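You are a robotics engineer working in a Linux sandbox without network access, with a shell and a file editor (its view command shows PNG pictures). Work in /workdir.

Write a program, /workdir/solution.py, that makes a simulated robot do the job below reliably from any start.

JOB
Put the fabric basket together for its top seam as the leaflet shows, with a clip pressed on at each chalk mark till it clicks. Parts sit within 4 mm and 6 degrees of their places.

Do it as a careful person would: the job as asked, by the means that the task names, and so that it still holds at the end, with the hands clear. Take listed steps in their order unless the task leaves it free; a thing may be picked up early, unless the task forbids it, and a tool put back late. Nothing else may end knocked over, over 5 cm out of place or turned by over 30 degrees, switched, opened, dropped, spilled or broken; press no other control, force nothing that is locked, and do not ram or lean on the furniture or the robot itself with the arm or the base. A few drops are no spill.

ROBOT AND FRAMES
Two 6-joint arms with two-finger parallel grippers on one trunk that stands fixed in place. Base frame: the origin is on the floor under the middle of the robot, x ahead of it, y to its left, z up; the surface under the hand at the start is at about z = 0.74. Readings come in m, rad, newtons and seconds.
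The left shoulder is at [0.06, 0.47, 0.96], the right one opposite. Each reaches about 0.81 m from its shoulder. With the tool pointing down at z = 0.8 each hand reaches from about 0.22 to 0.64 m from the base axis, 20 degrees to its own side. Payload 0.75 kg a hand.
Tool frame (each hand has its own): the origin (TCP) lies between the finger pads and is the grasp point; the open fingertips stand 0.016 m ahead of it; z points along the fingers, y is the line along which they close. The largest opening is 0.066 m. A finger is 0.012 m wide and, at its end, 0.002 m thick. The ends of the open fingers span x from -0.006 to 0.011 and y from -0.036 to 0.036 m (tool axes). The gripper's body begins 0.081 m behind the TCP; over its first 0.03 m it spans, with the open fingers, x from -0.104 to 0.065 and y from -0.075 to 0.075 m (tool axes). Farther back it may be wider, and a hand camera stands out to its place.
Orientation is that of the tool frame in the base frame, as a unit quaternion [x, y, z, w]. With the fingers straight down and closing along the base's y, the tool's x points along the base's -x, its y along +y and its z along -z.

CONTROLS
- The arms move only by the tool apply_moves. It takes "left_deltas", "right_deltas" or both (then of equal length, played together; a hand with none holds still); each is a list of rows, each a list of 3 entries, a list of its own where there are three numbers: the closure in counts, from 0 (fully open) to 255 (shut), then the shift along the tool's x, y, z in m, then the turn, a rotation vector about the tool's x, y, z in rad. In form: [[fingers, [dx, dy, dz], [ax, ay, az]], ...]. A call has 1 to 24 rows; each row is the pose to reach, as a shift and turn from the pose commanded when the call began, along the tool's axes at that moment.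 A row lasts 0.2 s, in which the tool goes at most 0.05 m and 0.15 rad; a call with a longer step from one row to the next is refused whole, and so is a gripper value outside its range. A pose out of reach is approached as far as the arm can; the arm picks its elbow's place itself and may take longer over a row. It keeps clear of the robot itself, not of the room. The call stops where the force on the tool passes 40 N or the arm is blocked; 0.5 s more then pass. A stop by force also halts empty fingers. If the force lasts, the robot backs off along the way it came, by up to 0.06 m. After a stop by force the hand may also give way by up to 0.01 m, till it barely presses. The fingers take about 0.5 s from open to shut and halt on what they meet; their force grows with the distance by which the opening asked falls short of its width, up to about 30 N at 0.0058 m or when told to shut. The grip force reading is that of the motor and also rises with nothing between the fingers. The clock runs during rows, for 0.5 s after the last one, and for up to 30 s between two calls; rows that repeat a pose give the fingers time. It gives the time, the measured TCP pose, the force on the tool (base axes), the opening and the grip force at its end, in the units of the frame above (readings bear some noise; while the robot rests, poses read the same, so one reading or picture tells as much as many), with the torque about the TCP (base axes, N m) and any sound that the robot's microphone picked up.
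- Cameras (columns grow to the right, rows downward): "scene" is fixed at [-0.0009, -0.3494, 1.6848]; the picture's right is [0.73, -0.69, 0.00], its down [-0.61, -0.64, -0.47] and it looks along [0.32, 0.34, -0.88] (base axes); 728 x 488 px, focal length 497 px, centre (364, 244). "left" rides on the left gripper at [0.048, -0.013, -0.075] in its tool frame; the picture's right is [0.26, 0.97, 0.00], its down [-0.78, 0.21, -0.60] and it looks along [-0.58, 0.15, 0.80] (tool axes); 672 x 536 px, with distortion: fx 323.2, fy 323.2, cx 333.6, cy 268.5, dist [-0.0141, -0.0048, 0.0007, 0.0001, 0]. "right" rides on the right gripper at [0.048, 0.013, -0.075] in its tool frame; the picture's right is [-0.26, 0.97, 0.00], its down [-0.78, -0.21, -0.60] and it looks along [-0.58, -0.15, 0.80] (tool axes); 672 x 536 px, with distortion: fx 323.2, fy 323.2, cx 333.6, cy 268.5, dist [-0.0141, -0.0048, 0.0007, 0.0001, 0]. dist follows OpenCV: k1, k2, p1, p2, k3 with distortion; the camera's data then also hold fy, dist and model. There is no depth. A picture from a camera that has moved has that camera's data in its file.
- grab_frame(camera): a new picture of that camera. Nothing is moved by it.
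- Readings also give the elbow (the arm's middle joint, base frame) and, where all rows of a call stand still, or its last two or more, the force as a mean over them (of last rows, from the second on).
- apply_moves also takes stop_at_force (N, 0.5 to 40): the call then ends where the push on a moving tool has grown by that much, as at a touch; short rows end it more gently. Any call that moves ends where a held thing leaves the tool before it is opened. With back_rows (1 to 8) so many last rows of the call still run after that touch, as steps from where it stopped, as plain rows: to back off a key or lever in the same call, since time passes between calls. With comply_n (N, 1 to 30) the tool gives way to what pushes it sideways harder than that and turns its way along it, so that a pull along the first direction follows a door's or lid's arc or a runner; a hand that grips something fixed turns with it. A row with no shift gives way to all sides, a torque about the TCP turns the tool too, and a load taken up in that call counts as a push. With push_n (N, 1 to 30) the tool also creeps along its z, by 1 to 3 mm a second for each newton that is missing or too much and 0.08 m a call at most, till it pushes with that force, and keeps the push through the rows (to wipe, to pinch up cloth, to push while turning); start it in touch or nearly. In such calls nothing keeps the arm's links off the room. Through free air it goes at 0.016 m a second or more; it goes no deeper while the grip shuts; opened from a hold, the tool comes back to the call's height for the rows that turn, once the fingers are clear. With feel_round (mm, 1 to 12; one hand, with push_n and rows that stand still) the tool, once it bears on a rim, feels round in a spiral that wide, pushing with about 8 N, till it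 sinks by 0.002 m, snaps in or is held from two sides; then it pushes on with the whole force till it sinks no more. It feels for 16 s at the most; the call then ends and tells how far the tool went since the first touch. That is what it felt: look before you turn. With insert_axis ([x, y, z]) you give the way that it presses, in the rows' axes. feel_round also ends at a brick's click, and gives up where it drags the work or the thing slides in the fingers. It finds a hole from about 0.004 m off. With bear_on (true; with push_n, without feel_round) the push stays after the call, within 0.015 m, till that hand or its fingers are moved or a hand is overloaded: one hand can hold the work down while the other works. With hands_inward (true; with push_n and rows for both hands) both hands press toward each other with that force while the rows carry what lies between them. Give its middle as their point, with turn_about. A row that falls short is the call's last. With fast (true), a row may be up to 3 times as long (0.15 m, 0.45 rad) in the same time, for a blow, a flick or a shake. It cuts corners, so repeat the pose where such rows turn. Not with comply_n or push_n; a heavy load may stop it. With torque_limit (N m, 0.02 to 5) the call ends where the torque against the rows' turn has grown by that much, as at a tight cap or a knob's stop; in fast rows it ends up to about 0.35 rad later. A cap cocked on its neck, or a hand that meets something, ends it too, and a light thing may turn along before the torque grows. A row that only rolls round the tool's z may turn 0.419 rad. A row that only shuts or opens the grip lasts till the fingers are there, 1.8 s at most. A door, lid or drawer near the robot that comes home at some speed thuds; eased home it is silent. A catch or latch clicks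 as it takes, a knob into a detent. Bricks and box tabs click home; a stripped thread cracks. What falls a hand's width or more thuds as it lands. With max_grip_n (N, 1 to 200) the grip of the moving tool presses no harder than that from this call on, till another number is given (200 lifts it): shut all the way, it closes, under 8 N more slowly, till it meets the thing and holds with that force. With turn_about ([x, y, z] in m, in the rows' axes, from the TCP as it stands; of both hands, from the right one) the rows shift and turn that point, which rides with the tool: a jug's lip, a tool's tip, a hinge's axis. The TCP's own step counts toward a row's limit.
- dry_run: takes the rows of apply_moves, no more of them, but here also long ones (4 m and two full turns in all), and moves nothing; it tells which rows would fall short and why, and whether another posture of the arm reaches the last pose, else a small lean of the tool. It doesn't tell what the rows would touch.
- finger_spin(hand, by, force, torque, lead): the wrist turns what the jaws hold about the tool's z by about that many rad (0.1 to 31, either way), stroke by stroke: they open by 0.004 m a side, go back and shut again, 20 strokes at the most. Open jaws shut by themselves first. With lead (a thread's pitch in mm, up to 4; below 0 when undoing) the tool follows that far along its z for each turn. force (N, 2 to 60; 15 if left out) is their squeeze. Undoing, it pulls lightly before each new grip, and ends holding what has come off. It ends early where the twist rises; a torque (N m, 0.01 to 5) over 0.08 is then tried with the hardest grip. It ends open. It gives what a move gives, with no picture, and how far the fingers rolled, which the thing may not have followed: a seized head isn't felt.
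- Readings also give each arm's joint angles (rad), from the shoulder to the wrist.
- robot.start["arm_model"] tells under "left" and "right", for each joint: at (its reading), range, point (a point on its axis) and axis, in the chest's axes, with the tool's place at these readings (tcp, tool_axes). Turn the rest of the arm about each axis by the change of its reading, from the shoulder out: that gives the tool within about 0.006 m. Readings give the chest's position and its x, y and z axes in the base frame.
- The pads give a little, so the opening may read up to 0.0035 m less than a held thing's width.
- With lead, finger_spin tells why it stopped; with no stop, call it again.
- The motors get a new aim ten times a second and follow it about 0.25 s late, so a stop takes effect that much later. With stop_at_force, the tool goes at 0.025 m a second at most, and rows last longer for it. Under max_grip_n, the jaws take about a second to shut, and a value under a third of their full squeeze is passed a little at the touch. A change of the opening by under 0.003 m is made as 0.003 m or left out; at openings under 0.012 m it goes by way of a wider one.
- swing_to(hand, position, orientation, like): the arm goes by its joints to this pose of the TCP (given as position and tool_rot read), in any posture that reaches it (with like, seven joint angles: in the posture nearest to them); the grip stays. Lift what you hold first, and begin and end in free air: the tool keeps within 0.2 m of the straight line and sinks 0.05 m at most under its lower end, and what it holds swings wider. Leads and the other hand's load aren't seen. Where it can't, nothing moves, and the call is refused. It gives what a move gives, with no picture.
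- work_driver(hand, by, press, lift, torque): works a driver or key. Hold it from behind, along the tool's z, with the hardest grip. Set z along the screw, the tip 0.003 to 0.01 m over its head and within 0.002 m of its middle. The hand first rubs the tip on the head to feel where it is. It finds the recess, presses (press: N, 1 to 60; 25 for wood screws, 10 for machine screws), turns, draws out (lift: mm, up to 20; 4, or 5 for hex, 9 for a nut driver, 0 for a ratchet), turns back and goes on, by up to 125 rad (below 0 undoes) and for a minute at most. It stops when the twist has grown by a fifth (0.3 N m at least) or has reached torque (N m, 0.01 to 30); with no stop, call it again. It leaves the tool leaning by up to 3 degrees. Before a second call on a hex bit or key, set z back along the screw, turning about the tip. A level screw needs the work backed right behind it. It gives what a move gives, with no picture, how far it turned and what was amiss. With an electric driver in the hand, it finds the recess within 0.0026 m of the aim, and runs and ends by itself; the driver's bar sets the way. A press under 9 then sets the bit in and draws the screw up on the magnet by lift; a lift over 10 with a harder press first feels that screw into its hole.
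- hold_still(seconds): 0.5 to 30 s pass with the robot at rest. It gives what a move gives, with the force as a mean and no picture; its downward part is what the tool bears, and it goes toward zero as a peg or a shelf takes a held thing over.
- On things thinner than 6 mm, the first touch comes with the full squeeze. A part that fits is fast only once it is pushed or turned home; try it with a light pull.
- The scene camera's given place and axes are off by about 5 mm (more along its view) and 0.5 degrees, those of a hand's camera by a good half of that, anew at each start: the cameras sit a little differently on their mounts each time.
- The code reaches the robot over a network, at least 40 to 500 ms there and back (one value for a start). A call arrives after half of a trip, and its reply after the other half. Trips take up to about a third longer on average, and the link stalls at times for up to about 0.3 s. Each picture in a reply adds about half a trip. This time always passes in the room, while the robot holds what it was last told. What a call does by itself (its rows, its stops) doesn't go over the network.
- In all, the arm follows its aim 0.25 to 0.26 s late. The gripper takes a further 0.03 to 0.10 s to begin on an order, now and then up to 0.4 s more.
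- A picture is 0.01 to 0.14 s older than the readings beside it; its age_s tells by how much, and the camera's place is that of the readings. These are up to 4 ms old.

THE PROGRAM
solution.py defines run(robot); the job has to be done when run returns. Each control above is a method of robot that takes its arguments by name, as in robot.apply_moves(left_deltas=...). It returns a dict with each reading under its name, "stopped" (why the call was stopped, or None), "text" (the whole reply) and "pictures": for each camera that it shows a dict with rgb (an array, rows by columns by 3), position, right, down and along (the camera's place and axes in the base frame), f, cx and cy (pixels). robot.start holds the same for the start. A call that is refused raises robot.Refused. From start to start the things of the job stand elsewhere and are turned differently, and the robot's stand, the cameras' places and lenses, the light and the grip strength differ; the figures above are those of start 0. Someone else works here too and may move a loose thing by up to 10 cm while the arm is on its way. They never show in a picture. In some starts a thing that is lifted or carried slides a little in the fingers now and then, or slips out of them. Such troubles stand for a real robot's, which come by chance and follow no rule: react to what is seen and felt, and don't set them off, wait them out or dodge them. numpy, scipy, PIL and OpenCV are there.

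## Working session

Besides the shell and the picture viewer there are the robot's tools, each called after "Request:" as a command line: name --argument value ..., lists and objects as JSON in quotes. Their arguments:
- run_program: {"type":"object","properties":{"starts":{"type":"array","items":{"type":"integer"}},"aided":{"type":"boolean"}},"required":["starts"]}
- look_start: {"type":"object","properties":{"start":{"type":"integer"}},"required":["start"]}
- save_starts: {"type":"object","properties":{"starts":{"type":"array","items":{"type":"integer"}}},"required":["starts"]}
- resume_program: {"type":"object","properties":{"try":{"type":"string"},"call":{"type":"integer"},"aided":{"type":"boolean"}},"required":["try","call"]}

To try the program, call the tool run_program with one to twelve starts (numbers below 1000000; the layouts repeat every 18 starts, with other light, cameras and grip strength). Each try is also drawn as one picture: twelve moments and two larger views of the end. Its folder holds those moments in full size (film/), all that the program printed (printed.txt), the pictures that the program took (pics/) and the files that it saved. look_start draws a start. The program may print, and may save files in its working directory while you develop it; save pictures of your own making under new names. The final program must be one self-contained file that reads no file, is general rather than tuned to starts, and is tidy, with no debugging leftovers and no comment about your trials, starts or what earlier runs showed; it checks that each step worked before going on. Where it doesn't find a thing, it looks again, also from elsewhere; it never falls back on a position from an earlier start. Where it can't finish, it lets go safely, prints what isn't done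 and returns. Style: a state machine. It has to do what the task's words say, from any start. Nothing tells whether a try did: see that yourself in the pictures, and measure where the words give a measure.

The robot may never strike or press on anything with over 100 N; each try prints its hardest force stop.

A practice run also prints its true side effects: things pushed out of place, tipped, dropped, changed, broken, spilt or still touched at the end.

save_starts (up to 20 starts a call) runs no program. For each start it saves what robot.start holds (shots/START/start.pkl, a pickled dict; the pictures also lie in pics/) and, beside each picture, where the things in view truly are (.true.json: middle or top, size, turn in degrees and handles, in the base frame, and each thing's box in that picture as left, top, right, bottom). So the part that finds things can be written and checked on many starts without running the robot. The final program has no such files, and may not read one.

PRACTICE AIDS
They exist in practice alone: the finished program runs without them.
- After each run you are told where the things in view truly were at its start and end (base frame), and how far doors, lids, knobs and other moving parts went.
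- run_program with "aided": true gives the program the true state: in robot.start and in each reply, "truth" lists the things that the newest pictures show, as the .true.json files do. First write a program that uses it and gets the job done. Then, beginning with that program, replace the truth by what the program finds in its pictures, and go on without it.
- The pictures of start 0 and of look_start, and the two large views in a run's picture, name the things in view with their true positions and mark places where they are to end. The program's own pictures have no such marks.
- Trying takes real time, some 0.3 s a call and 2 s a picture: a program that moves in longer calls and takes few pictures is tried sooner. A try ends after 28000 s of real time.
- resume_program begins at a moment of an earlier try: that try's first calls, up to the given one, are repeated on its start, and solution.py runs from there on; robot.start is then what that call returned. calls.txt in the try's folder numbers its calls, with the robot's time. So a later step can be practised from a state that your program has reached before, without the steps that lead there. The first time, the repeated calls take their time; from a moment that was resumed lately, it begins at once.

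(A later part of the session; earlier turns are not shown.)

```bash
cd /workdir && wc -l src/*.py && cat src/e_arm.py
```

```text
    98 src/a_geom.py
   403 src/b_vision.py
   169 src/c_models.py
   106 src/d_hand.py
   313 src/e_arm.py
   133 src/f_clips.py
   963 src/g_job.py
  2185 total


# ---------------------------------------------------------------- the arms

SHOULDER = {'left': np.array([0.06, 0.47, 0.96]), 'right': np.array([0.06, -0.47, 0.96])}
SENSE = {'left': np.array([-1, 1, 1, -1, 1, -1]), 'right': np.ones(6)}  # the robot's sign for each joint
FLANGE = np.array([[0, 0, 1], [0, 1, 0], [-1, 0, 0.0]])
UPPER, ELBOW_OFFSET, FOREARM, HAND = 0.3, 0.0596, 0.3, 0.1997
LIMITS = np.array([[-2.9, 2.9], [-1.7, 1.15], [0.55, 3.0], [-2.0, 2.0], [0.3, 2.12], [-2.96, 2.96]])
STICKING = np.array([0.0026, 0.0102, 0.0078, 0.004, 0.0037, 0.003])  # rad that an aim must lead a joint to move it
STIFFNESS = np.array([300, 300, 300, 100, 100, 100])  # N m / rad


def joints_for(side, pose):
    """The six joint angles for a tool pose; a pose too far away gives a stretched elbow."""
    w = pose.p - HAND * pose.R[:, 2] - SHOULDER[side]
    swing, r = np.arctan2(w[1], w[0]), np.hypot(w[0], w[1])
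    link, kink = np.hypot(ELBOW_OFFSET, UPPER), np.arctan2(ELBOW_OFFSET, UPPER)
    bend = np.arccos(np.clip((w @ w - link ** 2 - FOREARM ** 2) / (2 * link * FOREARM), -1, 1))
    lift = np.arctan2(r, w[2]) - np.arctan2(FOREARM * np.sin(bend), link + FOREARM * np.cos(bend)) - kink
    M = (rz(swing) @ ry(lift + bend + kink - np.pi / 2)).T @ pose.R @ FLANGE.T
    return np.array([swing, lift, bend + kink, np.arctan2(M[1, 0], -M[2, 0]),
                     np.arccos(np.clip(M[0, 0], -1, 1)), np.arctan2(M[0, 1], M[0, 2])])


def pose_at(side, q):
    upper, fore = rz(q[0]) @ ry(q[1]), rz(q[0]) @ ry(q[1] + q[2] - np.pi / 2)
    R = fore @ rx(q[3]) @ ry(q[4]) @ rx(q[5]) @ FLANGE
    return Pose(SHOULDER[side] + upper @ [ELBOW_OFFSET, 0, UPPER] + FOREARM * fore[:, 0] + HAND * R[:, 2], R)


class Setback(Exception):
    """A step didn't work out."""


class Blocked(Setback):
    """A move was out of reach or was stopped on its way."""


class Astray(Setback):
    """The basket isn't seen where it stood."""


class Arm:
    """One arm. Poses are true ones: the joints' offsets are learned from what its camera sees."""

    def __init__(self, robot, side, scene):
        self.robot, self.side, self.scene = robot, side, scene
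        self.offset = np.zeros(6)
        self.mount, self.glimpses, self.sightings = None, [], []
        self.grip, self.gentle, self.load, self.held, self.heard = 0, False, None, None, ''
        self.take(robot.start)
        self.restart()
        self.balance = white_balance(robot.start['pictures'][side], side)
        self.learn_mount(robot.start['pictures'][side])

    def call(self, control, **arguments):
        try:
            return getattr(self.robot, control)(**arguments)
        except self.robot.Refused as refusal:
            self.want = self.aim - self.bias
            raise Blocked(str(refusal)) from refusal

    def take(self, reply):
        read = Pose(reply[self.side + '_position'], Rotation.from_quat(reply[self.side + '_tool_rot']).as_matrix())
        self.q = joints_for(self.side, read)
        self.gap = reply[self.side + '_finger_gap']
        self.force = np.array(reply[self.side + '_wrist_force'])
        self.heard += str(reply.get('heard') or '')

    def restart(self):
        """Takes the measured joints as the commanded ones."""
        self.want, self.aim = self.q.copy(), self.q.copy()
        self.way, self.bias, self.biases = np.zeros(6), np.zeros(6), []

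    @property
    def now(self):
        return pose_at(self.side, self.q + self.offset)

    @property
    def goal(self):
        return pose_at(self.side, self.want + self.offset)

    def joints(self, pose):
        return joints_for(self.side, pose) - self.offset

    def leeway(self, *poses):
        """How far (rad) the joints stay inside their working range at the poses; negative out of reach."""
        q = np.array([self.joints(pose) for pose in poses])
        return min((q - LIMITS[:, 0]).min(), (LIMITS[:, 1] - q).min())

    def room(self, pose, obstacles):
        """The room to spare around the hand, the elbow and the load, which may droop."""
        q = self.joints(pose)
        elbow = SHOULDER[self.side] + rz(q[0]) @ ry(q[1]) @ [0, 0, UPPER]
        carried = pose.inv()(elbow + 0.035 * np.vstack([np.eye(3), -np.eye(3)]))
        if self.load:
            load = self.held(self.load.P[::len(self.load.P) // 150 + 1])
            carried = np.vstack([carried, load - 0.2 * np.outer(np.linalg.norm(load, axis=1), pose.R[2])])
        return clearance(pose, round(self.gap, 3), obstacles, carried)

    # ------------------------------------------------------------ moving

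    def aims_for(self, path):
        """The aims that make the joints follow a path: each leads its joint by the friction's share."""
        aims = []
        for q in path:
            self.way = np.clip(self.way + (q - self.want) / 0.001, -1, 1)
            self.want = q
            aims.append(q + self.bias + STICKING * self.way)
        return aims

    def send(self, aims, **options):
        """Plays joint aims, one a row; steps that are too long for a row are split."""
        path, last = [], self.aim
        for q in aims:
            far, angle = pose_at(self.side, last).apart(pose_at(self.side, q))
            n = int(max(far / 0.045, angle / 0.135, np.abs(q - last).max() / 0.2)) + 1
            path += [last + (q - last) * (i + 1) / n for i in range(n)]
            last = q
        for first in range(0, len(path), 24):
            part = path[first:first + 24]
            back = pose_at(self.side, self.aim).inv()
            steps = [back * pose_at(self.side, q) for q in part]
            rows = [[self.grip, s.p.tolist(), turn_of(s.R).tolist()] for s in steps]
            reply = self.call('apply_moves', **{self.side + '_deltas': rows}, **options)
            self.take(reply)
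            DEV.setdefault('moves', []).append((DEV['robot'].n, self.side, np.array([self.aim] + part), self.q, self.force, self.grip, self.want))  #D
            self.aim = part[-1]
            if reply['stopped']:
                self.restart()
                raise Blocked(reply['stopped'])
            if 'out of reach' in reply['text'] or np.abs(self.q - self.aim).max() > 0.1:
                self.restart()
                self.swing(self.raised(self.goal, self.goal.p[2] + 0.02))
                raise Blocked('the arm has fallen short')

    def swing(self, pose):
        """Goes to a pose by the joints. This also sets the commanded pose anew, and bends the elbow the usual way."""
        self.restart()
        q = self.joints(pose)
        read = pose_at(self.side, q)
        self.take(self.call('swing_to', hand=self.side, position=read.p.tolist(),
                            orientation=Rotation.from_matrix(read.R).as_quat().tolist(),
                            like=np.insert(q * SENSE[self.side], 2, 0).tolist()))
        self.want = self.aim = q

    def straight(self, start, pose, step):
        if self.leeway(pose) < min(-0.05, self.leeway(start)):
            raise Blocked('out of reach')
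        far, angle = start.apart(pose)
        n = int(max(far, 0.25 * angle) / step) + 1
        return [self.joints(start.toward(pose, (i + 1) / n)) for i in range(n)]

    def line(self, *poses, step=0.02, **options):
        """Straight moves through the poses, with at most `step` metres a row."""
        path = sum((self.straight(a, b, step) for a, b in zip((self.goal,) + poses, poses)), [])
        self.send(self.aims_for(path), **options)

    def raised(self, pose, height):
        """The pose at a height or above it, drawn toward the shoulder where reach demands it."""
        high = pose.shifted(0, 0, max(0, height - pose.p[2]))
        inward = unit((SHOULDER[self.side] - pose.p) * [1, 1, 0])
        need = min(0, self.leeway(pose))
        options = (high.shifted(inward * d) for d in np.arange(0, 0.2, 0.005))
        return max(options, key=lambda p: min(need, self.leeway(p)))

    def rise(self, by, step=0.008):
        self.line(self.raised(self.goal, self.goal.p[2] + by), step=step)

    def travel(self, pose, step=0.035):
        """Up to the lowest height that is free, across by the joints and down again."""
        start, obstacles = self.goal, self.scene.obstacles(self)
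        for height in np.arange(min(start.p[2], pose.p[2]), 1.07, 0.015):
            ends = self.raised(start, height), self.raised(pose, height)
            a, b = self.joints(ends[0]), self.joints(ends[1])
            n = int(max(ends[0].apart(ends[1])[0], 0.27 * np.abs(a - b).max()) / step) + 1
            across = [a + (b - a) * i / n for i in range(n + 1)]
            if all(self.room(pose_at(self.side, q + self.offset), obstacles) > 0.015 for q in across):
                break
        up, down = self.straight(start, ends[0], step), self.straight(ends[1], pose, step)
        aims = self.aims_for(up)
        if self.biases:
            self.bias = min(self.biases, key=lambda known: np.abs(known[0] - down[-1]) @ [2, 2, 2, 1, 1, 0.3])[1]
        self.send(aims + self.aims_for(across[1:] + down))

    def arrive(self, pose, point=(0, 0, 0), within=0.001, weights=np.diag([1, 1, 0.6]), rise=0.02, tries=3):
        """Comes down onto a pose by a short stroke, which friction lets repeat well, till `point` is on its place."""
        q, top = self.joints(pose), self.raised(pose, pose.p[2] + rise)
        onward = np.where(self.joints(pose.shifted(0, 0, -0.01)) - q > -0.0005, 1, -1)
        run_up = onward * np.array([0.005, 0.003, 0.005, 0.008, 0.006, 0.012])
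        shoulder = np.eye(6)[1] * (onward[1] > 0) * np.clip(0.024 - (q - self.joints(top))[1], 0, 0.024)
        stroke = [self.joints(top.toward(pose, s)) - (1 - s) * run_up - (1 - s) ** 2 * shoulder
                  for s in (0, 0.22, 0.45, 0.67, 0.86, 1)]
        for gain in [0.85] + [0.55] * (tries - 1):
            self.send(self.aims_for(self.straight(self.goal, top, 0.02)[:-1] + stroke[:1] + stroke))
            now = self.now
            miss, twist = pose(point) - now(point), turn_of(pose.R @ now.R.T)
            log('      stroke', (weights @ miss) * 1000, twist * 1000)  #D
            there = np.linalg.norm(weights @ miss) < within and np.linalg.norm(twist) < 0.009
            if there or (miss[2] < -0.007 and self.force[2] > 9):
                break
            twist *= ramp(np.linalg.norm(twist), 0.002, 0.008)
            self.bias = self.bias + gain * (self.joints(pose.turned(turn(twist), pose(point)).shifted(miss)) - q)
        self.biases = [(q, self.bias)] + self.biases[:40]
        if np.linalg.norm(miss) > 0.006:
            self.bias, self.biases = np.zeros(6), []
            raise Blocked('something is in the way')

    def sink(self, *poses, step=0.002, **options):
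        """Goes down through the poses; a setback if the load stays behind."""
        self.line(*poses, step=step, **options)
        log('      sink', (self.now.p - self.goal.p) * 1000, turn_of(self.now.R @ self.goal.R.T) * 1000, self.force)  #D
        if self.now.apart(self.goal)[0] > 0.003 and self.force[2] > 5.5:
            raise Blocked('it does not go in')

    def press(self, *newtons):
        """Pushes straight down with one force after the other, a row each."""
        q = self.want + self.offset
        drop = np.array([self.goal.p[2] - pose_at(self.side, q + 1e-4 * e).p[2] for e in np.eye(6)])
        rest, = self.aims_for([self.want])
        self.send([rest + force * drop / 1e-4 / STIFFNESS for force in newtons])

    def fingers(self, gap):
        """Sets the opening; fingers that are hemmed in from outside draw back, so that they lift nothing."""
        grip = int(round(255 * (1 - gap / OPEN)))
        if gap > 0:
            self.load = self.held = None
        if grip != self.grip:
            self.grip = grip
            self.send([self.aim] * 2, **({'max_grip_n': 200} if self.gentle else {}))
            self.gentle = False
            if self.gap < gap - 0.002:
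                log('  HEMMED', gap, self.gap)  #D
                self.fingers(max(self.gap - 0.004, 0))

    def close_on(self, thickness):
        """Shuts the fingers in small steps, so that they don't knock what they meet."""
        gaps = np.r_[thickness + np.array([0.0101, 0.0067, 0.0033, 0]), 0, 0]
        rows = [[int(round(255 * (1 - gap / OPEN))), [0, 0, 0], [0, 0, 0]] for gap in gaps]
        self.grip = 255
        self.take(self.call('apply_moves', **{self.side + '_deltas': rows}))

    def squeeze(self, newtons):
        """Limits the grip's force till the fingers move next."""
        self.gentle = True
        self.send([self.aim] * 2, max_grip_n=newtons)

    @property
    def holding(self):
        return self.load is not None and self.gap > 0.0006

    # ------------------------------------------------------------ looking

    def look(self):
        picture = self.call('grab_frame', camera=self.side)['pictures'][self.side]
        if self.gap > 0.064 and len(self.glimpses) < 7:
            self.learn_mount(picture)
        shot = Shot(picture, self.now * self.mount, self.balance)
        shot.q = self.q
        hide_fingers(shot, self.now, self.gap)
        return shot

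    @property
    def calibrated(self):
        return len(self.sightings) > 2

    def learn_mount(self, picture):
        """In the mean of several pictures the room is blurred, while the open fingers stay sharp."""
        self.glimpses.append(picture['rgb'])
        self.mount = find_mount(dict(picture, rgb=np.mean(self.glimpses, 0, np.float32)), self.side)
        log('  mount', self.side, (self.mount.p - camera_mount(self.side).p) * 1000)  #D

    def learn(self, shot, pose, level, height, name):
        """Refits the joints' offsets to all sightings of upright things, which stood still under one name."""
        seen = shot.camera.inv() * pose * Pose([0, 0, height])
        self.sightings.append((name, level + height, shot.q, seen))

        def misses(offset):
            groups = {}
            for key, z, q, seen in self.sightings:
                groups.setdefault(key, []).append((pose_at(self.side, q + offset) * self.mount * seen, z))
            out = [offset / 0.025]
            for group in groups.values():
                yaw = group[0][0].yaw
                v = np.array([np.r_[T.p - [0, 0, z], T.R[:2, 2], wrap(T.yaw - yaw, np.pi)] for T, z in group])
                v -= np.median(v, 0) * [1, 1, 0, 0, 0, 1]
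                out.append((v / [0.001, 0.001, 0.001, 0.007, 0.007, 0.004]).ravel())
            return np.concatenate(out)

        self.offset = least_squares(misses, self.offset, loss='soft_l1', x_scale=0.01, max_nfev=15).x
        shot.camera = pose_at(self.side, shot.q + self.offset) * self.mount
        return shot.camera * seen * Pose([0, 0, -height])

    def view(self, point, distance, yaw, slant):
        """The tool pose that shows a point in the free part of the picture, looking along yaw, slant from upright."""
        R = rz(yaw) @ ry(rad(25) - slant) @ DOWN
        sight = unit(self.mount.R @ [0, -0.2, 1])
        return Pose(point - R @ (self.mount.p + distance * sight), R)

    def look_at(self, point, distance, swing=0.0, slant=25, screens=()):
        """Looks at a point past some screens, swung (degrees) from the shoulder's line of sight if there is room."""
        outward, obstacles = np.arctan2(*(point - SHOULDER[self.side])[1::-1]), self.scene.obstacles(self)
        changes = [(a, b, c) for a in range(-180, 180, 20) for b in range(-25, 40, 5) for c in (1, 1.25, 1.6)]
        for a, b, c in sorted(changes, key=lambda x: np.hypot(x[0] / 2, x[1]) + 45 * (x[2] - 1)):
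            pose = self.view(point, distance * c, outward + rad(swing + a), rad(slant + b))
            sight = np.linspace(point, pose(self.mount.p), 20)[2:]
            if any(model.depth_in(place.inv()(sight)).max() > -0.004 for model, place in screens):
                continue
            if self.leeway(pose, pose.shifted(0, 0, 0.02)) > 0.08 and self.room(pose, obstacles) > 0.018:
                self.travel(pose)
                return self.look()
        raise Blocked('there is no place to look from')
```

```bash
cd /workdir && sed -n 1,480p src/g_job.py
```

```text
# ---------------------------------------------------------------- the job

PARKED = {'left': Pose([0.26, 0.42, 1.02], DOWN), 'right': Pose([0.28, -0.40, 1.02], DOWN)}
STRETCHED = 0.38  # rad; with the elbow straighter than this, a straight move may bend it the wrong way
SHEET_PLAY = (0.002, 0.0004, 0.025, 0.008)
SHEET_TILT = 0.096
CLIP_VIEWS = ((-0.05, -0.2), (-0.07, 0.13), (-0.07, -0.05), (-0.18, -0.1), (-0.17, 0.2), (-0.17, -0.3),
              (0.0, 0.28), (0.06, -0.05), (0.05, -0.3))


class Part:
    """A big thing that is searched by its colour: its model, outer size, level and the least share of a good fit."""

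    def __init__(self, name, model, colour, size, level, need):
        self.name, self.model, self.colour, self.size, self.level, self.need = name, model, colour, size, level, need


SHELL_PART = Part('shell', SHELL, 'deep red', (0.19, 0.14, 0.1), TABLE, 0.72)
LINED_PART = Part('shell', LINED, 'stripes', (0.19, 0.14, 0.1), TABLE, 0.6)
BASKET_PART = Part('shell', BASKET, 'deep red', (0.19, 0.14, 0.1), TABLE, 0.6)
LINING_PART = Part('lining', LINING, 'stripes', (0.18, 0.13, 0.096), MAT, 0.72)
PAD_PART = Part('pad', PAD, 'deep red', (0.167, 0.117, 0.004), MAT, 0.75)
RACK_PART = Part('rack', RACK, 'felt', (0.28, 0.28, 0.008), TABLE, 0.58)


def pinch(point, yaw, tilt):
    """A tool pose on an upright wall that runs along yaw; the camera is ahead and the fingers lean ahead by tilt."""
    return Pose(point, rz(yaw) @ ry(-tilt) @ rz(np.pi) @ DOWN)


def wall_grips(half_x, half_y, z, tilts, ways=(90, -90), from_corner=1.0):
    """Grips on a box's walls, in their middle or at some distance from the corner ahead."""
    walls = zip(rad([0, 180, 90, 270]), (half_x, half_x, half_y, half_y), (half_y, half_y, half_x, half_x))
    return [pinch(rz(a) @ [r, np.sign(b) * max(0, half - from_corner), z], a + b, rad(t))
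            for (a, r, half), t, b in product(walls, tilts, rad(ways))]


def upright(pose, level=None):
    return flat(*pose.p[:2], pose.p[2] if level is None else level, pose.yaw)


class Insert:
    """The lining or the pad: its grips, its level at home, and the shell before and after it went in.

    tops are points on it to push on; slack is how far too high they may seem.
    """

    def __init__(self, part, grips, home, before, after, tops, slack):
        self.name, self.part, self.grips, self.home = part.name, part, grips, home
        self.before, self.after, self.tops, self.slack = before, after, np.array(tops), slack


class Sheet:
    """A stiffener or handle: where it waits in the rack, and its wall and final level in the basket."""

    def __init__(self, name, model, length, height, slot, along, wall, level):
        self.name, self.model, self.length, self.height = name, model, length, height
        self.wall, self.level = wall, level
        self.in_rack = flat(slot / 1000, along, 0.008, np.pi / 2)
        self.home = wall.shifted(0, 0, level)
        self.corner = Pose([length / 2, 0, 0])


def inserts():
    lining_grips = wall_grips(0.0873, 0.0623, 0.088, (0, 12, -12, 24, -24, 35), (-90,), 0.033)
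    tab_grips = [pinch([0, 0, 0.03], a, rad(t)) for t in (0, 10, -10, 20, -20, 28, -28) for a in (0, np.pi)]
    ways = np.array([[1, 0, 0], [-1, 0, 0], [0, 1, 0], [0, -1, 0]])
    lining_tops, pad_tops = ways * [0.087, 0.062, 0] + 0.096 * UP, ways * [0.045, 0.025, 0] + 0.004 * UP
    return [Insert(LINING_PART, lining_grips, 0.004, SHELL_PART, LINED_PART, lining_tops, 0.0035),
            Insert(PAD_PART, tab_grips, 0.007, LINED_PART, BASKET_PART, pad_tops, 0.006)]


def sheets():
    sides = [flat(0, s * 0.06525, 0) for s in (1, -1)]
    ends = [flat(s * 0.09025, 0, 0, np.pi / 2) for s in (1, -1)]
    return ([Sheet('long stiffener', LONG_CARD, 0.154, 0.092, x, 0.062, w, 0.004) for x, w in zip(SLOTS[1:], sides)]
            + [Sheet('short stiffener', SHORT_CARD, 0.104, 0.058, x, -0.09, w, 0.004) for x, w in zip(SLOTS[1:], ends)]
            + [Sheet('handle', HANDLE, 0.104, 0.104, SLOTS[0], y, w, 0.062) for y, w in zip((-0.072, 0.072), ends)])


class Scene:
    """What is known of the things on the table, and what is still to be done."""

    def __init__(self):
        self.place = {'shell': flat(0.45, 0.05, TABLE), 'lining': flat(0.5, 0.38, MAT),
                      'pad': flat(0.38, 0.38, MAT), 'rack': flat(0.44, -0.23, TABLE)}
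        self.inserts, self.sheets = inserts(), sheets()
        self.seats = [flat(x / 1000, s * 0.0655, RIM - 0.019) for s in (-1, 1) for x in MARKS]
        self.fitted, self.spots, self.arms = [], [], []
        self.surveyed = self.on_bench = False

    @property
    def basket(self):
        return self.inserts[0].before if self.inserts else BASKET_PART

    def fittings(self, basket):
        return [(model, basket * pose) for model, pose in self.fitted]

    def waiting(self):
        return [(sheet.model, self.place['rack'] * sheet.in_rack) for sheet in self.sheets]

    def obstacles(self, arm, but=None):
        """The things that an arm has to keep clear of, without its load and the clip at the spot `but`."""
        rack, basket = self.place['rack'], self.place['shell']
        things = [(RACK, rack), (MAT_BULK, flat(0.45, 0.38, TABLE)), PLATE]
        if arm.load not in (None, CLIP):
            things.append((STREWN_BULK, rack))
        things += [(HAND_BULK, other.now) for other in self.arms if other is not arm]
        things += self.waiting()[arm.load in (LONG_CARD, SHORT_CARD, HANDLE):]
        things += [(SPOT_BULK, flat(*p[:2], TABLE)) for p in self.spots if p is not but]
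        if not self.surveyed:
            return things + [(MAT_BULK, flat(0.45, y, TABLE + 0.01)) for y in (-0.3, 0.05)]
        if arm.load is not BASKET:
            bulks = {HANDLE: HANDLE_BULK, CLIP: CLIP_BULK}
            things += [(BASKET_BULK, basket)] + [(bulks[m], pose) for m, pose in self.fittings(basket) if m in bulks]
        return things + [(SIDE_WALL, flat(*rack.p))]

    def undone(self):
        return [x.name for x in self.inserts + self.sheets] + ['clip'] * len(self.seats)


class Job:
    """The states of the job are the methods that return the name of the next state."""

    def __init__(self, robot):
        self.scene = Scene()
        self.left, self.right = self.scene.arms = [Arm(robot, side, self.scene) for side in ('left', 'right')]
        self.place = self.scene.place
        self.source = self.target = self.bench = self.planned = self.hold = self.failed = None
        self.setbacks = self.effort = 0
        self.astray, self.skew, self.tried = False, Pose(), []

    # ------------------------------------------------------------ finding and grasping

    def locate(self, arm, part, distance=0.25, swing=0, slant=25, hidden=0.0):
        """Fits a standing part where it was last seen; else searches around, also from other sides.

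        hidden: the share of its outline that something else may cover.
        """
        guess = upright(self.place[part.name], part.level)
        spread = (0.01, 0.01, 0.004, 0.015, 0.015, 0.06) if arm.calibrated else (0.02, 0.02, 0.015, 0.05, 0.05, 0.1)
        aim, far = guess.p, distance

        def fit_from(pose):
            others = self.scene.fittings(pose) if part is BASKET_PART else []
            others += [(a.load, a.now * a.held) for a in self.scene.arms if a.load]
            return fit_outline(shot, part.model, pose, spread, (25, 12, 5), others)

        for attempt in range(8):
            shot = arm.look_at(aim * [1, 1, 0] + [0, 0, part.level + part.size[2] / 2], far, swing, slant)
            fit = fit_from(guess)
            if fit.share < part.need or fit.count <= 90:
                boxes = search_box(shot, part.colour, part.size, part.level, aim)
                starts = [p * flat(0, 0, 0, a) for p in boxes for a in (0, -0.15, 0.15)]
                period = np.pi / 2 if part is RACK_PART else np.pi
                starts = [flat(*p.p, guess.yaw + wrap(p.yaw - guess.yaw, period)) for p in starts]
                fit = max([fit] + [fit_from(p) for p in starts], key=lambda f: f.share * (f.count > 90))
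            log('  locate', part.name, attempt, f'{fit.share:.2f}', fit.count, pp(fit.pose))  #D
            draw(shot, [fit], part.name)  #D
            if fit.share >= part.need * (1 - hidden) and fit.count > 90:
                guess, self.place[part.name] = upright(fit.pose, part.level), upright(fit.pose)
                if far == distance and np.linalg.norm((guess.p - aim)[:2]) < 0.04:
                    return shot, fit.pose
                aim, far = guess.p, distance
            else:
                swing += (50, -100)[attempt % 2]
                aim, far = guess.p + 0.08 * (attempt > 1) * rz(2.1 * attempt)[0], 0.38
        raise Setback(f'the {part.name} is not found')

    def calibrate(self, arm, part, views):
        """Learns the arm's joint offsets from several views of one part."""
        name = len(arm.sightings)
        for distance, swing, slant in views:
            before = self.place[part.name]
            shot, pose = self.locate(arm, part, distance, swing, slant)
            if pose.apart(before)[0] > (0.012 if arm.calibrated else 0.035):
                name = len(arm.sightings)
            pose = arm.learn(shot, pose, part.level, part.size[2], name)
            self.place[part.name] = upright(pose, part.level)
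            log('  learn', pp(pose), np.degrees(arm.offset))  #D

    def grasp(self, arm, model, pose, hold, thickness, rise=0.03, within=0.0008):
        """Centres the open hand on a part, closes it gently and checks the opening."""
        arm.arrive(pose * hold, (0, 0, 0), within, np.diag([0.5, 1, 0.45]) @ (pose * hold).R.T, rise, 4)
        self.source = arm.goal
        arm.close_on(thickness)
        held = arm.now.inv() * pose
        arm.load, arm.held = model, held.shifted(0, -held(hold.p)[1], 0)
        log('  grasp', pv(hold), pv(held * hold), arm.gap)  #D
        if not max(0.0006, thickness - 0.0035) < arm.gap < thickness + 0.002:
            arm.fingers(0.035)
            raise Setback('the grip has missed')

    def pick_up(self, arm, part, pose, hold, thickness):
        """Goes over a big part, looks whether it still stands there and lifts it."""
        arm.fingers(0.036)
        arm.travel(arm.raised(pose * hold, (pose * hold).p[2] + 0.055))
        shot = arm.look()
        fit = fit_outline(shot, part.model, pose, (0.003, 0.003, 0.002, 0.008, 0.008, 0.02), (12, 5), pivot=hold.p)
        log('  before', f'{fit.share:.2f}', fit.count, pv(pose.inv() * fit.pose))  #D
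        draw(shot, [fit], 'before')  #D
        if fit.share < 0.66:
            raise Setback(f'the {part.name} is no longer there')
        pose = upright(fit.pose)
        self.grasp(arm, part.model, pose.shifted(fit.pose(hold.p) - pose(hold.p)), hold, thickness)
        arm.rise(0.03)

    def see_held(self, arm, shot, play, need=0.0):
        """Refits the held part, and tells by how much it has swung in the fingers.

        play: how far it may have slid along and across the pads, turned between them and leant against them.
        need: a fit under this share is passed over; without it, the part has to be plain to see.
        """
        others = [(self.scene.basket.model, self.place['shell'])] * (arm.load is not BASKET)

        def fit_with(wider, swing, reaches):
            spread = np.array([wider * play[0], play[1], wider * play[0], play[3], wider * play[2], play[3]])
            axes = arm.held.R.T ** 2
            return fit_outline(shot, arm.load, arm.now * Pose([0, 0, 0], ry(swing)) * arm.held,
                               np.r_[axes @ spread[:3], axes @ spread[3:]], reaches, others, pivot=arm.held.inv().p)

        fit = fit_with(1, 0, (14, 6))
        if fit.share < 0.72:
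            wide = max((fit_with(3, a, (30, 12, 5)) for a in np.arange(-4, 5) * 0.09), key=lambda f: f.merit(0.5))
            fit = wide if wide.share > 0.75 and wide.merit(0.5) > fit.merit(0.5) + 10 else fit
        log('  in hand', f'{fit.share:.2f}', fit.count, pv((arm.now * arm.held).inv() * fit.pose))  #D
        draw(shot, [fit, Fit(self.place['shell'])], 'held')  #D
        if fit.share < need:
            return 0.0
        if fit.share < 0.62:
            raise Setback('the part does not hang in the hand as it should')
        swing = fit.pose.apart(arm.now * arm.held)[1]
        arm.held = arm.now.inv() * fit.pose
        return swing

    def basket_in(self, shot, arm):
        """Refits the basket in a picture from close above it."""
        model, before = self.scene.basket.model, upright(self.place['shell'], TABLE)
        others = self.scene.fittings(before) + ([(arm.load, arm.now * arm.held)] if arm.load else [])
        fit = max((fit_outline(shot, model, before, (far, far, 0.002, 0.008, 0.008, 5 * far), reaches, others)
                   for far, reaches in ((0.0015, (4,)), (0.004, (10, 5)), (0.01, (26, 12, 5)))), key=Fit.merit)
        log('  basket', f'{fit.share:.2f}', fit.count, pv(before.inv() * fit.pose))  #D
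        draw(shot, [fit], 'basket')  #D
        if fit.share < 0.4 or fit.count < 15:
            raise Astray('the basket is not where it was')
        self.place['shell'] = fit.pose
        return fit

    def let_sink(self, arm):
        """Lets go of a part that slides home by itself, and feels that it has left the fingers."""
        load, held = arm.load, arm.held
        arm.fingers(AJAR)
        arm.fingers(0)
        if arm.gap > 0.0006:
            arm.load, arm.held = load, held
            raise Blocked('it does not sink in')
        arm.fingers(AJAR)

    def withdraw(self, arm):
        arm.rise(0.05, 0.015)
        arm.fingers(OPEN)

    def park(self, arm):
        if arm.q[2] < STRETCHED:
            arm.swing(PARKED[arm.side])
        elif arm.goal.apart(PARKED[arm.side])[0] > 0.02:
            arm.travel(PARKED[arm.side])

    def next_step(self):
        scene, self.setbacks, self.effort, self.failed, self.tried = self.scene, 0, 0, None, []
        if scene.inserts:
            return 'take_insert'
        if not scene.on_bench:
            return 'find_clips'
        return 'take_sheet' if scene.sheets else 'take_clip' if scene.seats else 'finish'

    # ------------------------------------------------------------ states: lining and pad

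    def survey(self):
        """Each arm learns its offsets; skew is what then remains between the right arm's view and the left one's."""
        self.park(self.left)
        self.calibrate(self.right, RACK_PART, ((0.33, -30, 25), (0.3, 50, 30), (0.3, -90, 25), (0.26, -10, 45)))
        by_right = upright(self.locate(self.right, SHELL_PART, 0.3)[1], TABLE)
        self.park(self.right)
        self.calibrate(self.left, SHELL_PART, ((0.3, 0, 30), (0.27, 60, 25), (0.27, -50, 25), (0.24, 20, 45)))
        if (np.array(self.place['shell'].apart(by_right)) < [0.035, 0.1]).all():
            self.skew = self.place['shell'] * by_right.inv()
        self.scene.surveyed = True
        return self.next_step()

    def take_insert(self):
        arm, insert, shell = self.left, self.scene.inserts[0], self.place['shell']
        self.park(self.right)
        arm.fingers(OPEN)
        pose = upright(self.locate(arm, insert.part, 0.24)[1])

        def merit(option):
            start, end = pose * option[0], shell * option[1] * option[0]
            room = arm.leeway(start, start.shifted(0, 0, 0.06), end, end.shifted(0, 0, 0.125))
            return min(room, 0.2) - 0.003 * slope(start) + abs(option[0].p[1]) - 10 * (room < 0)

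        hold, self.target = max(((h, f) for h in insert.grips for f in FLIPS), key=merit)
        self.pick_up(arm, insert.part, pose, hold, 0.0025 if insert.part is LINING_PART else 0.004)
        return 'put_insert'

    def lowest(self, tool, heights):
        """The first of some heights at which the fingers, shut or ajar, stay clear of the basket's walls."""
        walls = [(SHELL_BULK, self.place['shell'])]
        clear = (z for z in heights if all(clearance(tool(z), gap, walls) > 0.003 for gap in (0.003, AJAR)))
        return next(clear, heights[-1])

    def over_shell(self, height, corner=np.zeros(3), inset=0.0, lean=0.0):
        """The tool pose for the held insert; a corner of it may be set in from the walls, with the rest leaning up."""
        sx, sy, _ = np.sign(corner)
        leaning = turn([-0.14 * sy * lean, 0.1 * sx * lean, 0])
        part = Pose(corner + [-sx * inset, -sy * inset, height], leaning) * Pose(-corner)
        return self.place['shell'] * self.target * part * self.left.held.inv()

    def see_mouth(self, shot):
        """Refits the shell under the held lining, starting from places at which more of its rim would show."""
        before, lining = upright(self.place['shell'], TABLE), [(LINING, self.left.now * self.left.held)]
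        outward = np.sign(before.inv()(shot.camera.p)) * [1, 1, 0]
        spread = (0.008, 0.008, 0.002, 0.008, 0.008, 0.03)
        fit = max((fit_outline(shot, MOUTH, before * Pose(far * outward), spread, reaches, lining, before)
                   for far, reaches in ((0, (5,)), (0.004, (12, 5)), (0.008, (30, 12, 5)))), key=Fit.merit)
        log('  mouth', f'{fit.share:.2f}', fit.count, pv(before.inv() * fit.pose))  #D
        draw(shot, [fit], 'basket')  #D
        if fit.share < 0.75 or fit.count < 12:
            raise Astray('the shell is not where it was')
        self.place['shell'] = fit.pose

    def put_insert(self):
        """Lines the part up over the shell, by the hand's camera."""
        arm, lining = self.left, self.scene.inserts[0].part is LINING_PART
        aside = (self.place['shell'] * self.target).R @ (np.sign((arm.held.inv() * arm.mount).p) * [-0.012, -0.012, 0])
        arm.travel(self.over_shell(0.125).shifted(aside * lining), 0.025)
        shot = arm.look()
        self.see_held(arm, shot, (0.002, 0.0006, 0.02, 0.015))
        if lining:
            self.see_mouth(shot)
        for _ in range(4):
            arm.arrive(self.over_shell(0.109), arm.held.p)
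            shot = arm.look()
            if lining:
                self.see_held(arm, shot, (0.001, 0.0004, 0.01, 0.01), 0.75)
                self.see_mouth(shot)
            else:
                self.basket_in(shot, arm)
            miss = (self.place['shell'] * self.target).inv() * arm.now * arm.held
            log('   miss', pv(miss), (self.place['shell'] * self.target).R @ miss.p * 1000)  #D
            tell('shell', 'lining', 'pad')  #D
            if np.abs(miss.p[:2]).max() < (0.0015 if lining else 0.0025) and miss.apart(Pose())[1] < 0.014:
                break
        return 'lower_lining' if lining else 'lower_pad'

    def lower_lining(self):
        """Once it is in the shell's mouth, the lining is held loosely, so that it can't jam."""
        arm = self.left
        arm.sink(self.over_shell(0.087))
        arm.sink(self.over_shell(0.072), step=0.003)
        arm.squeeze(2)
        height = self.lowest(self.over_shell, np.arange(0.006, 0.1, 0.001))
        with suppress(Blocked):
            arm.sink(self.over_shell(height), step=0.005, stop_at_force=14)
        arm.fingers(AJAR)
        self.withdraw(arm)
        return 'check_insert'

    def lower_pad(self):
        """The pad goes in by one corner, which slides up to the walls; then it is set level and lowered."""
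        arm = self.left
        corner = max((np.array([x, y, 0]) for x, y in product((-0.0835, 0.0835), (-0.0585, 0.0585))),
                     key=lambda c: arm.leeway(self.over_shell(0.106, c, 0.004, 1)))
        arm.sink(self.over_shell(0.107, corner, 0.004, 1), self.over_shell(0.091, corner, 0.004, 1), step=0.003)
        arm.sink(self.over_shell(0.09, corner, -0.0045, 1), self.over_shell(0.087, corner, -0.0045),
                 self.over_shell(0.077), step=0.003)
        if self.see_held(arm, arm.look(), (0.002, 0.0006, 0.02, 0.015), 0.75) > rad(4):
            raise Blocked('the pad has caught on the rim')
        height = self.lowest(self.over_shell, np.arange(0.009, 0.1, 0.001))
        with suppress(Blocked):
            arm.sink(self.over_shell(height), step=0.005, stop_at_force=14)
        arm.fingers(AJAR)
        arm.line(arm.raised(arm.goal, TABLE + 0.15), step=0.015)
        arm.fingers(OPEN)
        return 'check_insert'

    def tamp(self, arm, pose, home, points):
        """Pushes the highest of some points on a part down to its place at home, with the shut fingers."""
        point = max(points, key=lambda p: pose(p)[2] - home(p)[2])
        obstacles = [(SHELL_BULK, self.place['shell']), (SIDE_WALL, flat(*self.place['rack'].p))]
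        tools = [pinch(home(point), home.yaw + rad(a), rad(t)) * Pose(-FINGERTIP)
                 for t in (0, 15, -15) for a in (45, 135, 225, 315)]
        tool = max(tools, key=lambda t: min(arm.leeway(t, t.shifted(0, 0, 0.1)) / 50,
                                            clearance(t, 0, obstacles) + 0.004, 0.003))
        arm.fingers(0)
        arm.travel(arm.raised(tool, max(tool.p[2] + pose(point)[2] - home(point)[2], TABLE + RIM + 0.016) + 0.02))
        with suppress(Blocked):
            arm.line(tool, step=0.004, stop_at_force=12)
        arm.line(arm.raised(arm.goal, max(arm.goal.p[2] + 0.03, TABLE + 0.15)), step=0.015)
        arm.fingers(OPEN)

    def check_insert(self):
        arm, insert = self.left, self.scene.inserts[0]
        shot, shell = self.locate(arm, insert.after, 0.24, 40 * (self.setbacks % 3), 15, 0.4)
        home = shell.shifted(0, 0, insert.home)
        starts = [(0, 0.03, (10, 5))] + [(z, 0.1, (24, 10, 5)) for z in np.arange(0.01, 0.1, 0.015)]
        fit = max((fit_outline(shot, insert.part.model, home.shifted(0, 0, z), (0.002, 0.002, 0.005, lean, lean, 0.02),
                               reaches, [(insert.before.model, shell)]) for z, lean, reaches in starts), key=Fit.merit)
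        log('  check', f'{fit.share:.2f}', fit.count, pv(home.inv() * fit.pose))  #D
        draw(shot, [fit], 'check')  #D
        tell('shell', 'lining', 'pad')  #D
        if fit.share < 0.6:
            raise Setback(f'the {insert.name} is not seen in the shell')
        if (fit.pose(insert.tops) - home(insert.tops))[:, 2].max() > insert.slack + 0.001 * self.setbacks:
            self.tamp(arm, fit.pose, home, insert.tops)
            raise Setback(f'the {insert.name} sat too high')
        self.scene.inserts.pop(0)
        return self.next_step()

    # ------------------------------------------------------------ states: the basket goes beside the rack

    def choose_bench(self):
        """Picks a place beside the rack from which all sheets are in reach.

        Clips that lie there are moved first, and so are those that a jolt might throw off the rack's front edge.
        """
        rack = self.place['rack']
        xs = np.arange(max(0.42, rack.p[0] - 0.07), 0.515, 0.005)
        benches = [flat(x, rack.p[1] - 0.262, TABLE) for x in xs]

        def in_way(bench):
            return [p for p in self.scene.spots if (np.abs(bench.inv()(p)[:2]) < [0.17, 0.097]).all()]

        def serves(bench):
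            return all(self.sheet_plans(sheet, rack * sheet.in_rack, bench, 0.02) for sheet in self.scene.sheets)

        liked = sorted(benches, key=lambda b: len(in_way(b)) + abs(b.p[0] - 0.45))
        self.bench = next(filter(serves, liked), benches[0])
        brink = [p for p in self.scene.spots if (np.abs(rack.inv()(p)[:2] + [0.143, 0]) < [0.007, 0.145]).all()]
        blocking = in_way(self.bench) + brink * (self.setbacks == 0 and self.effort < 20)
        log('  bench', pp(self.bench), np.array(blocking) * 1000)  #D
        self.scene.spots.sort(key=lambda p: not any(p is b for b in blocking))
        return 'take_clip' if blocking else 'take_basket'

    def take_basket(self):
        arm = self.right
        arm.fingers(OPEN)
        basket = upright(self.locate(arm, BASKET_PART, 0.25, slant=40)[1])
        wall = [(SIDE_WALL, flat(*self.place['rack'].p))]

        def merit(option):
            start, end = basket * option[0], self.bench * option[1] * option[0]
            room = arm.leeway(start, start.shifted(0, 0, 0.06), end, end.shifted(0, 0, 0.135))
            return min(room, 0.2) - 0.003 * slope(start) - 10 * (room < 0 or clearance(end, 0.04, wall) < 0.01)

        grips = wall_grips(0.0905, 0.0655, 0.09, (0, 12, -12, 20, -20, 28, -28, 35, -35, 42, -42))
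        hold, self.target = max(((h, f) for h in grips for f in FLIPS), key=merit)
        self.pick_up(arm, BASKET_PART, basket, hold, 0.009)
        return 'put_basket'

    def put_basket(self):
        arm, target = self.right, self.bench * self.target
        arm.travel(target.shifted(0, 0, 0.03) * arm.held.inv(), 0.025)
        self.see_held(arm, arm.look(), (0.003, 0.002, 0.05, 0.008), 0.9)
        with suppress(Blocked):
            arm.line(target.shifted(0, 0, -0.002) * arm.held.inv(), step=0.003, stop_at_force=14)
        log('      down', ((arm.now * arm.held).p - target.p) * 1000, arm.force)  #D
        if not arm.holding or (arm.now * arm.held).p[2] > TABLE + 0.015:
            raise Blocked('the basket is not set down')
        arm.fingers(0.036)
        self.withdraw(arm)
        self.place['shell'] = upright(target, TABLE) * (HALF_TURN if target.R[0, 0] < 0 else Pose())
        self.scene.on_bench = True
        self.calibrate(arm, BASKET_PART, ((0.24, 0, 25), (0.22, 80, 25), (0.22, -80, 25)))
        return self.next_step()

    # ------------------------------------------------------------ states: stiffeners and handles
```

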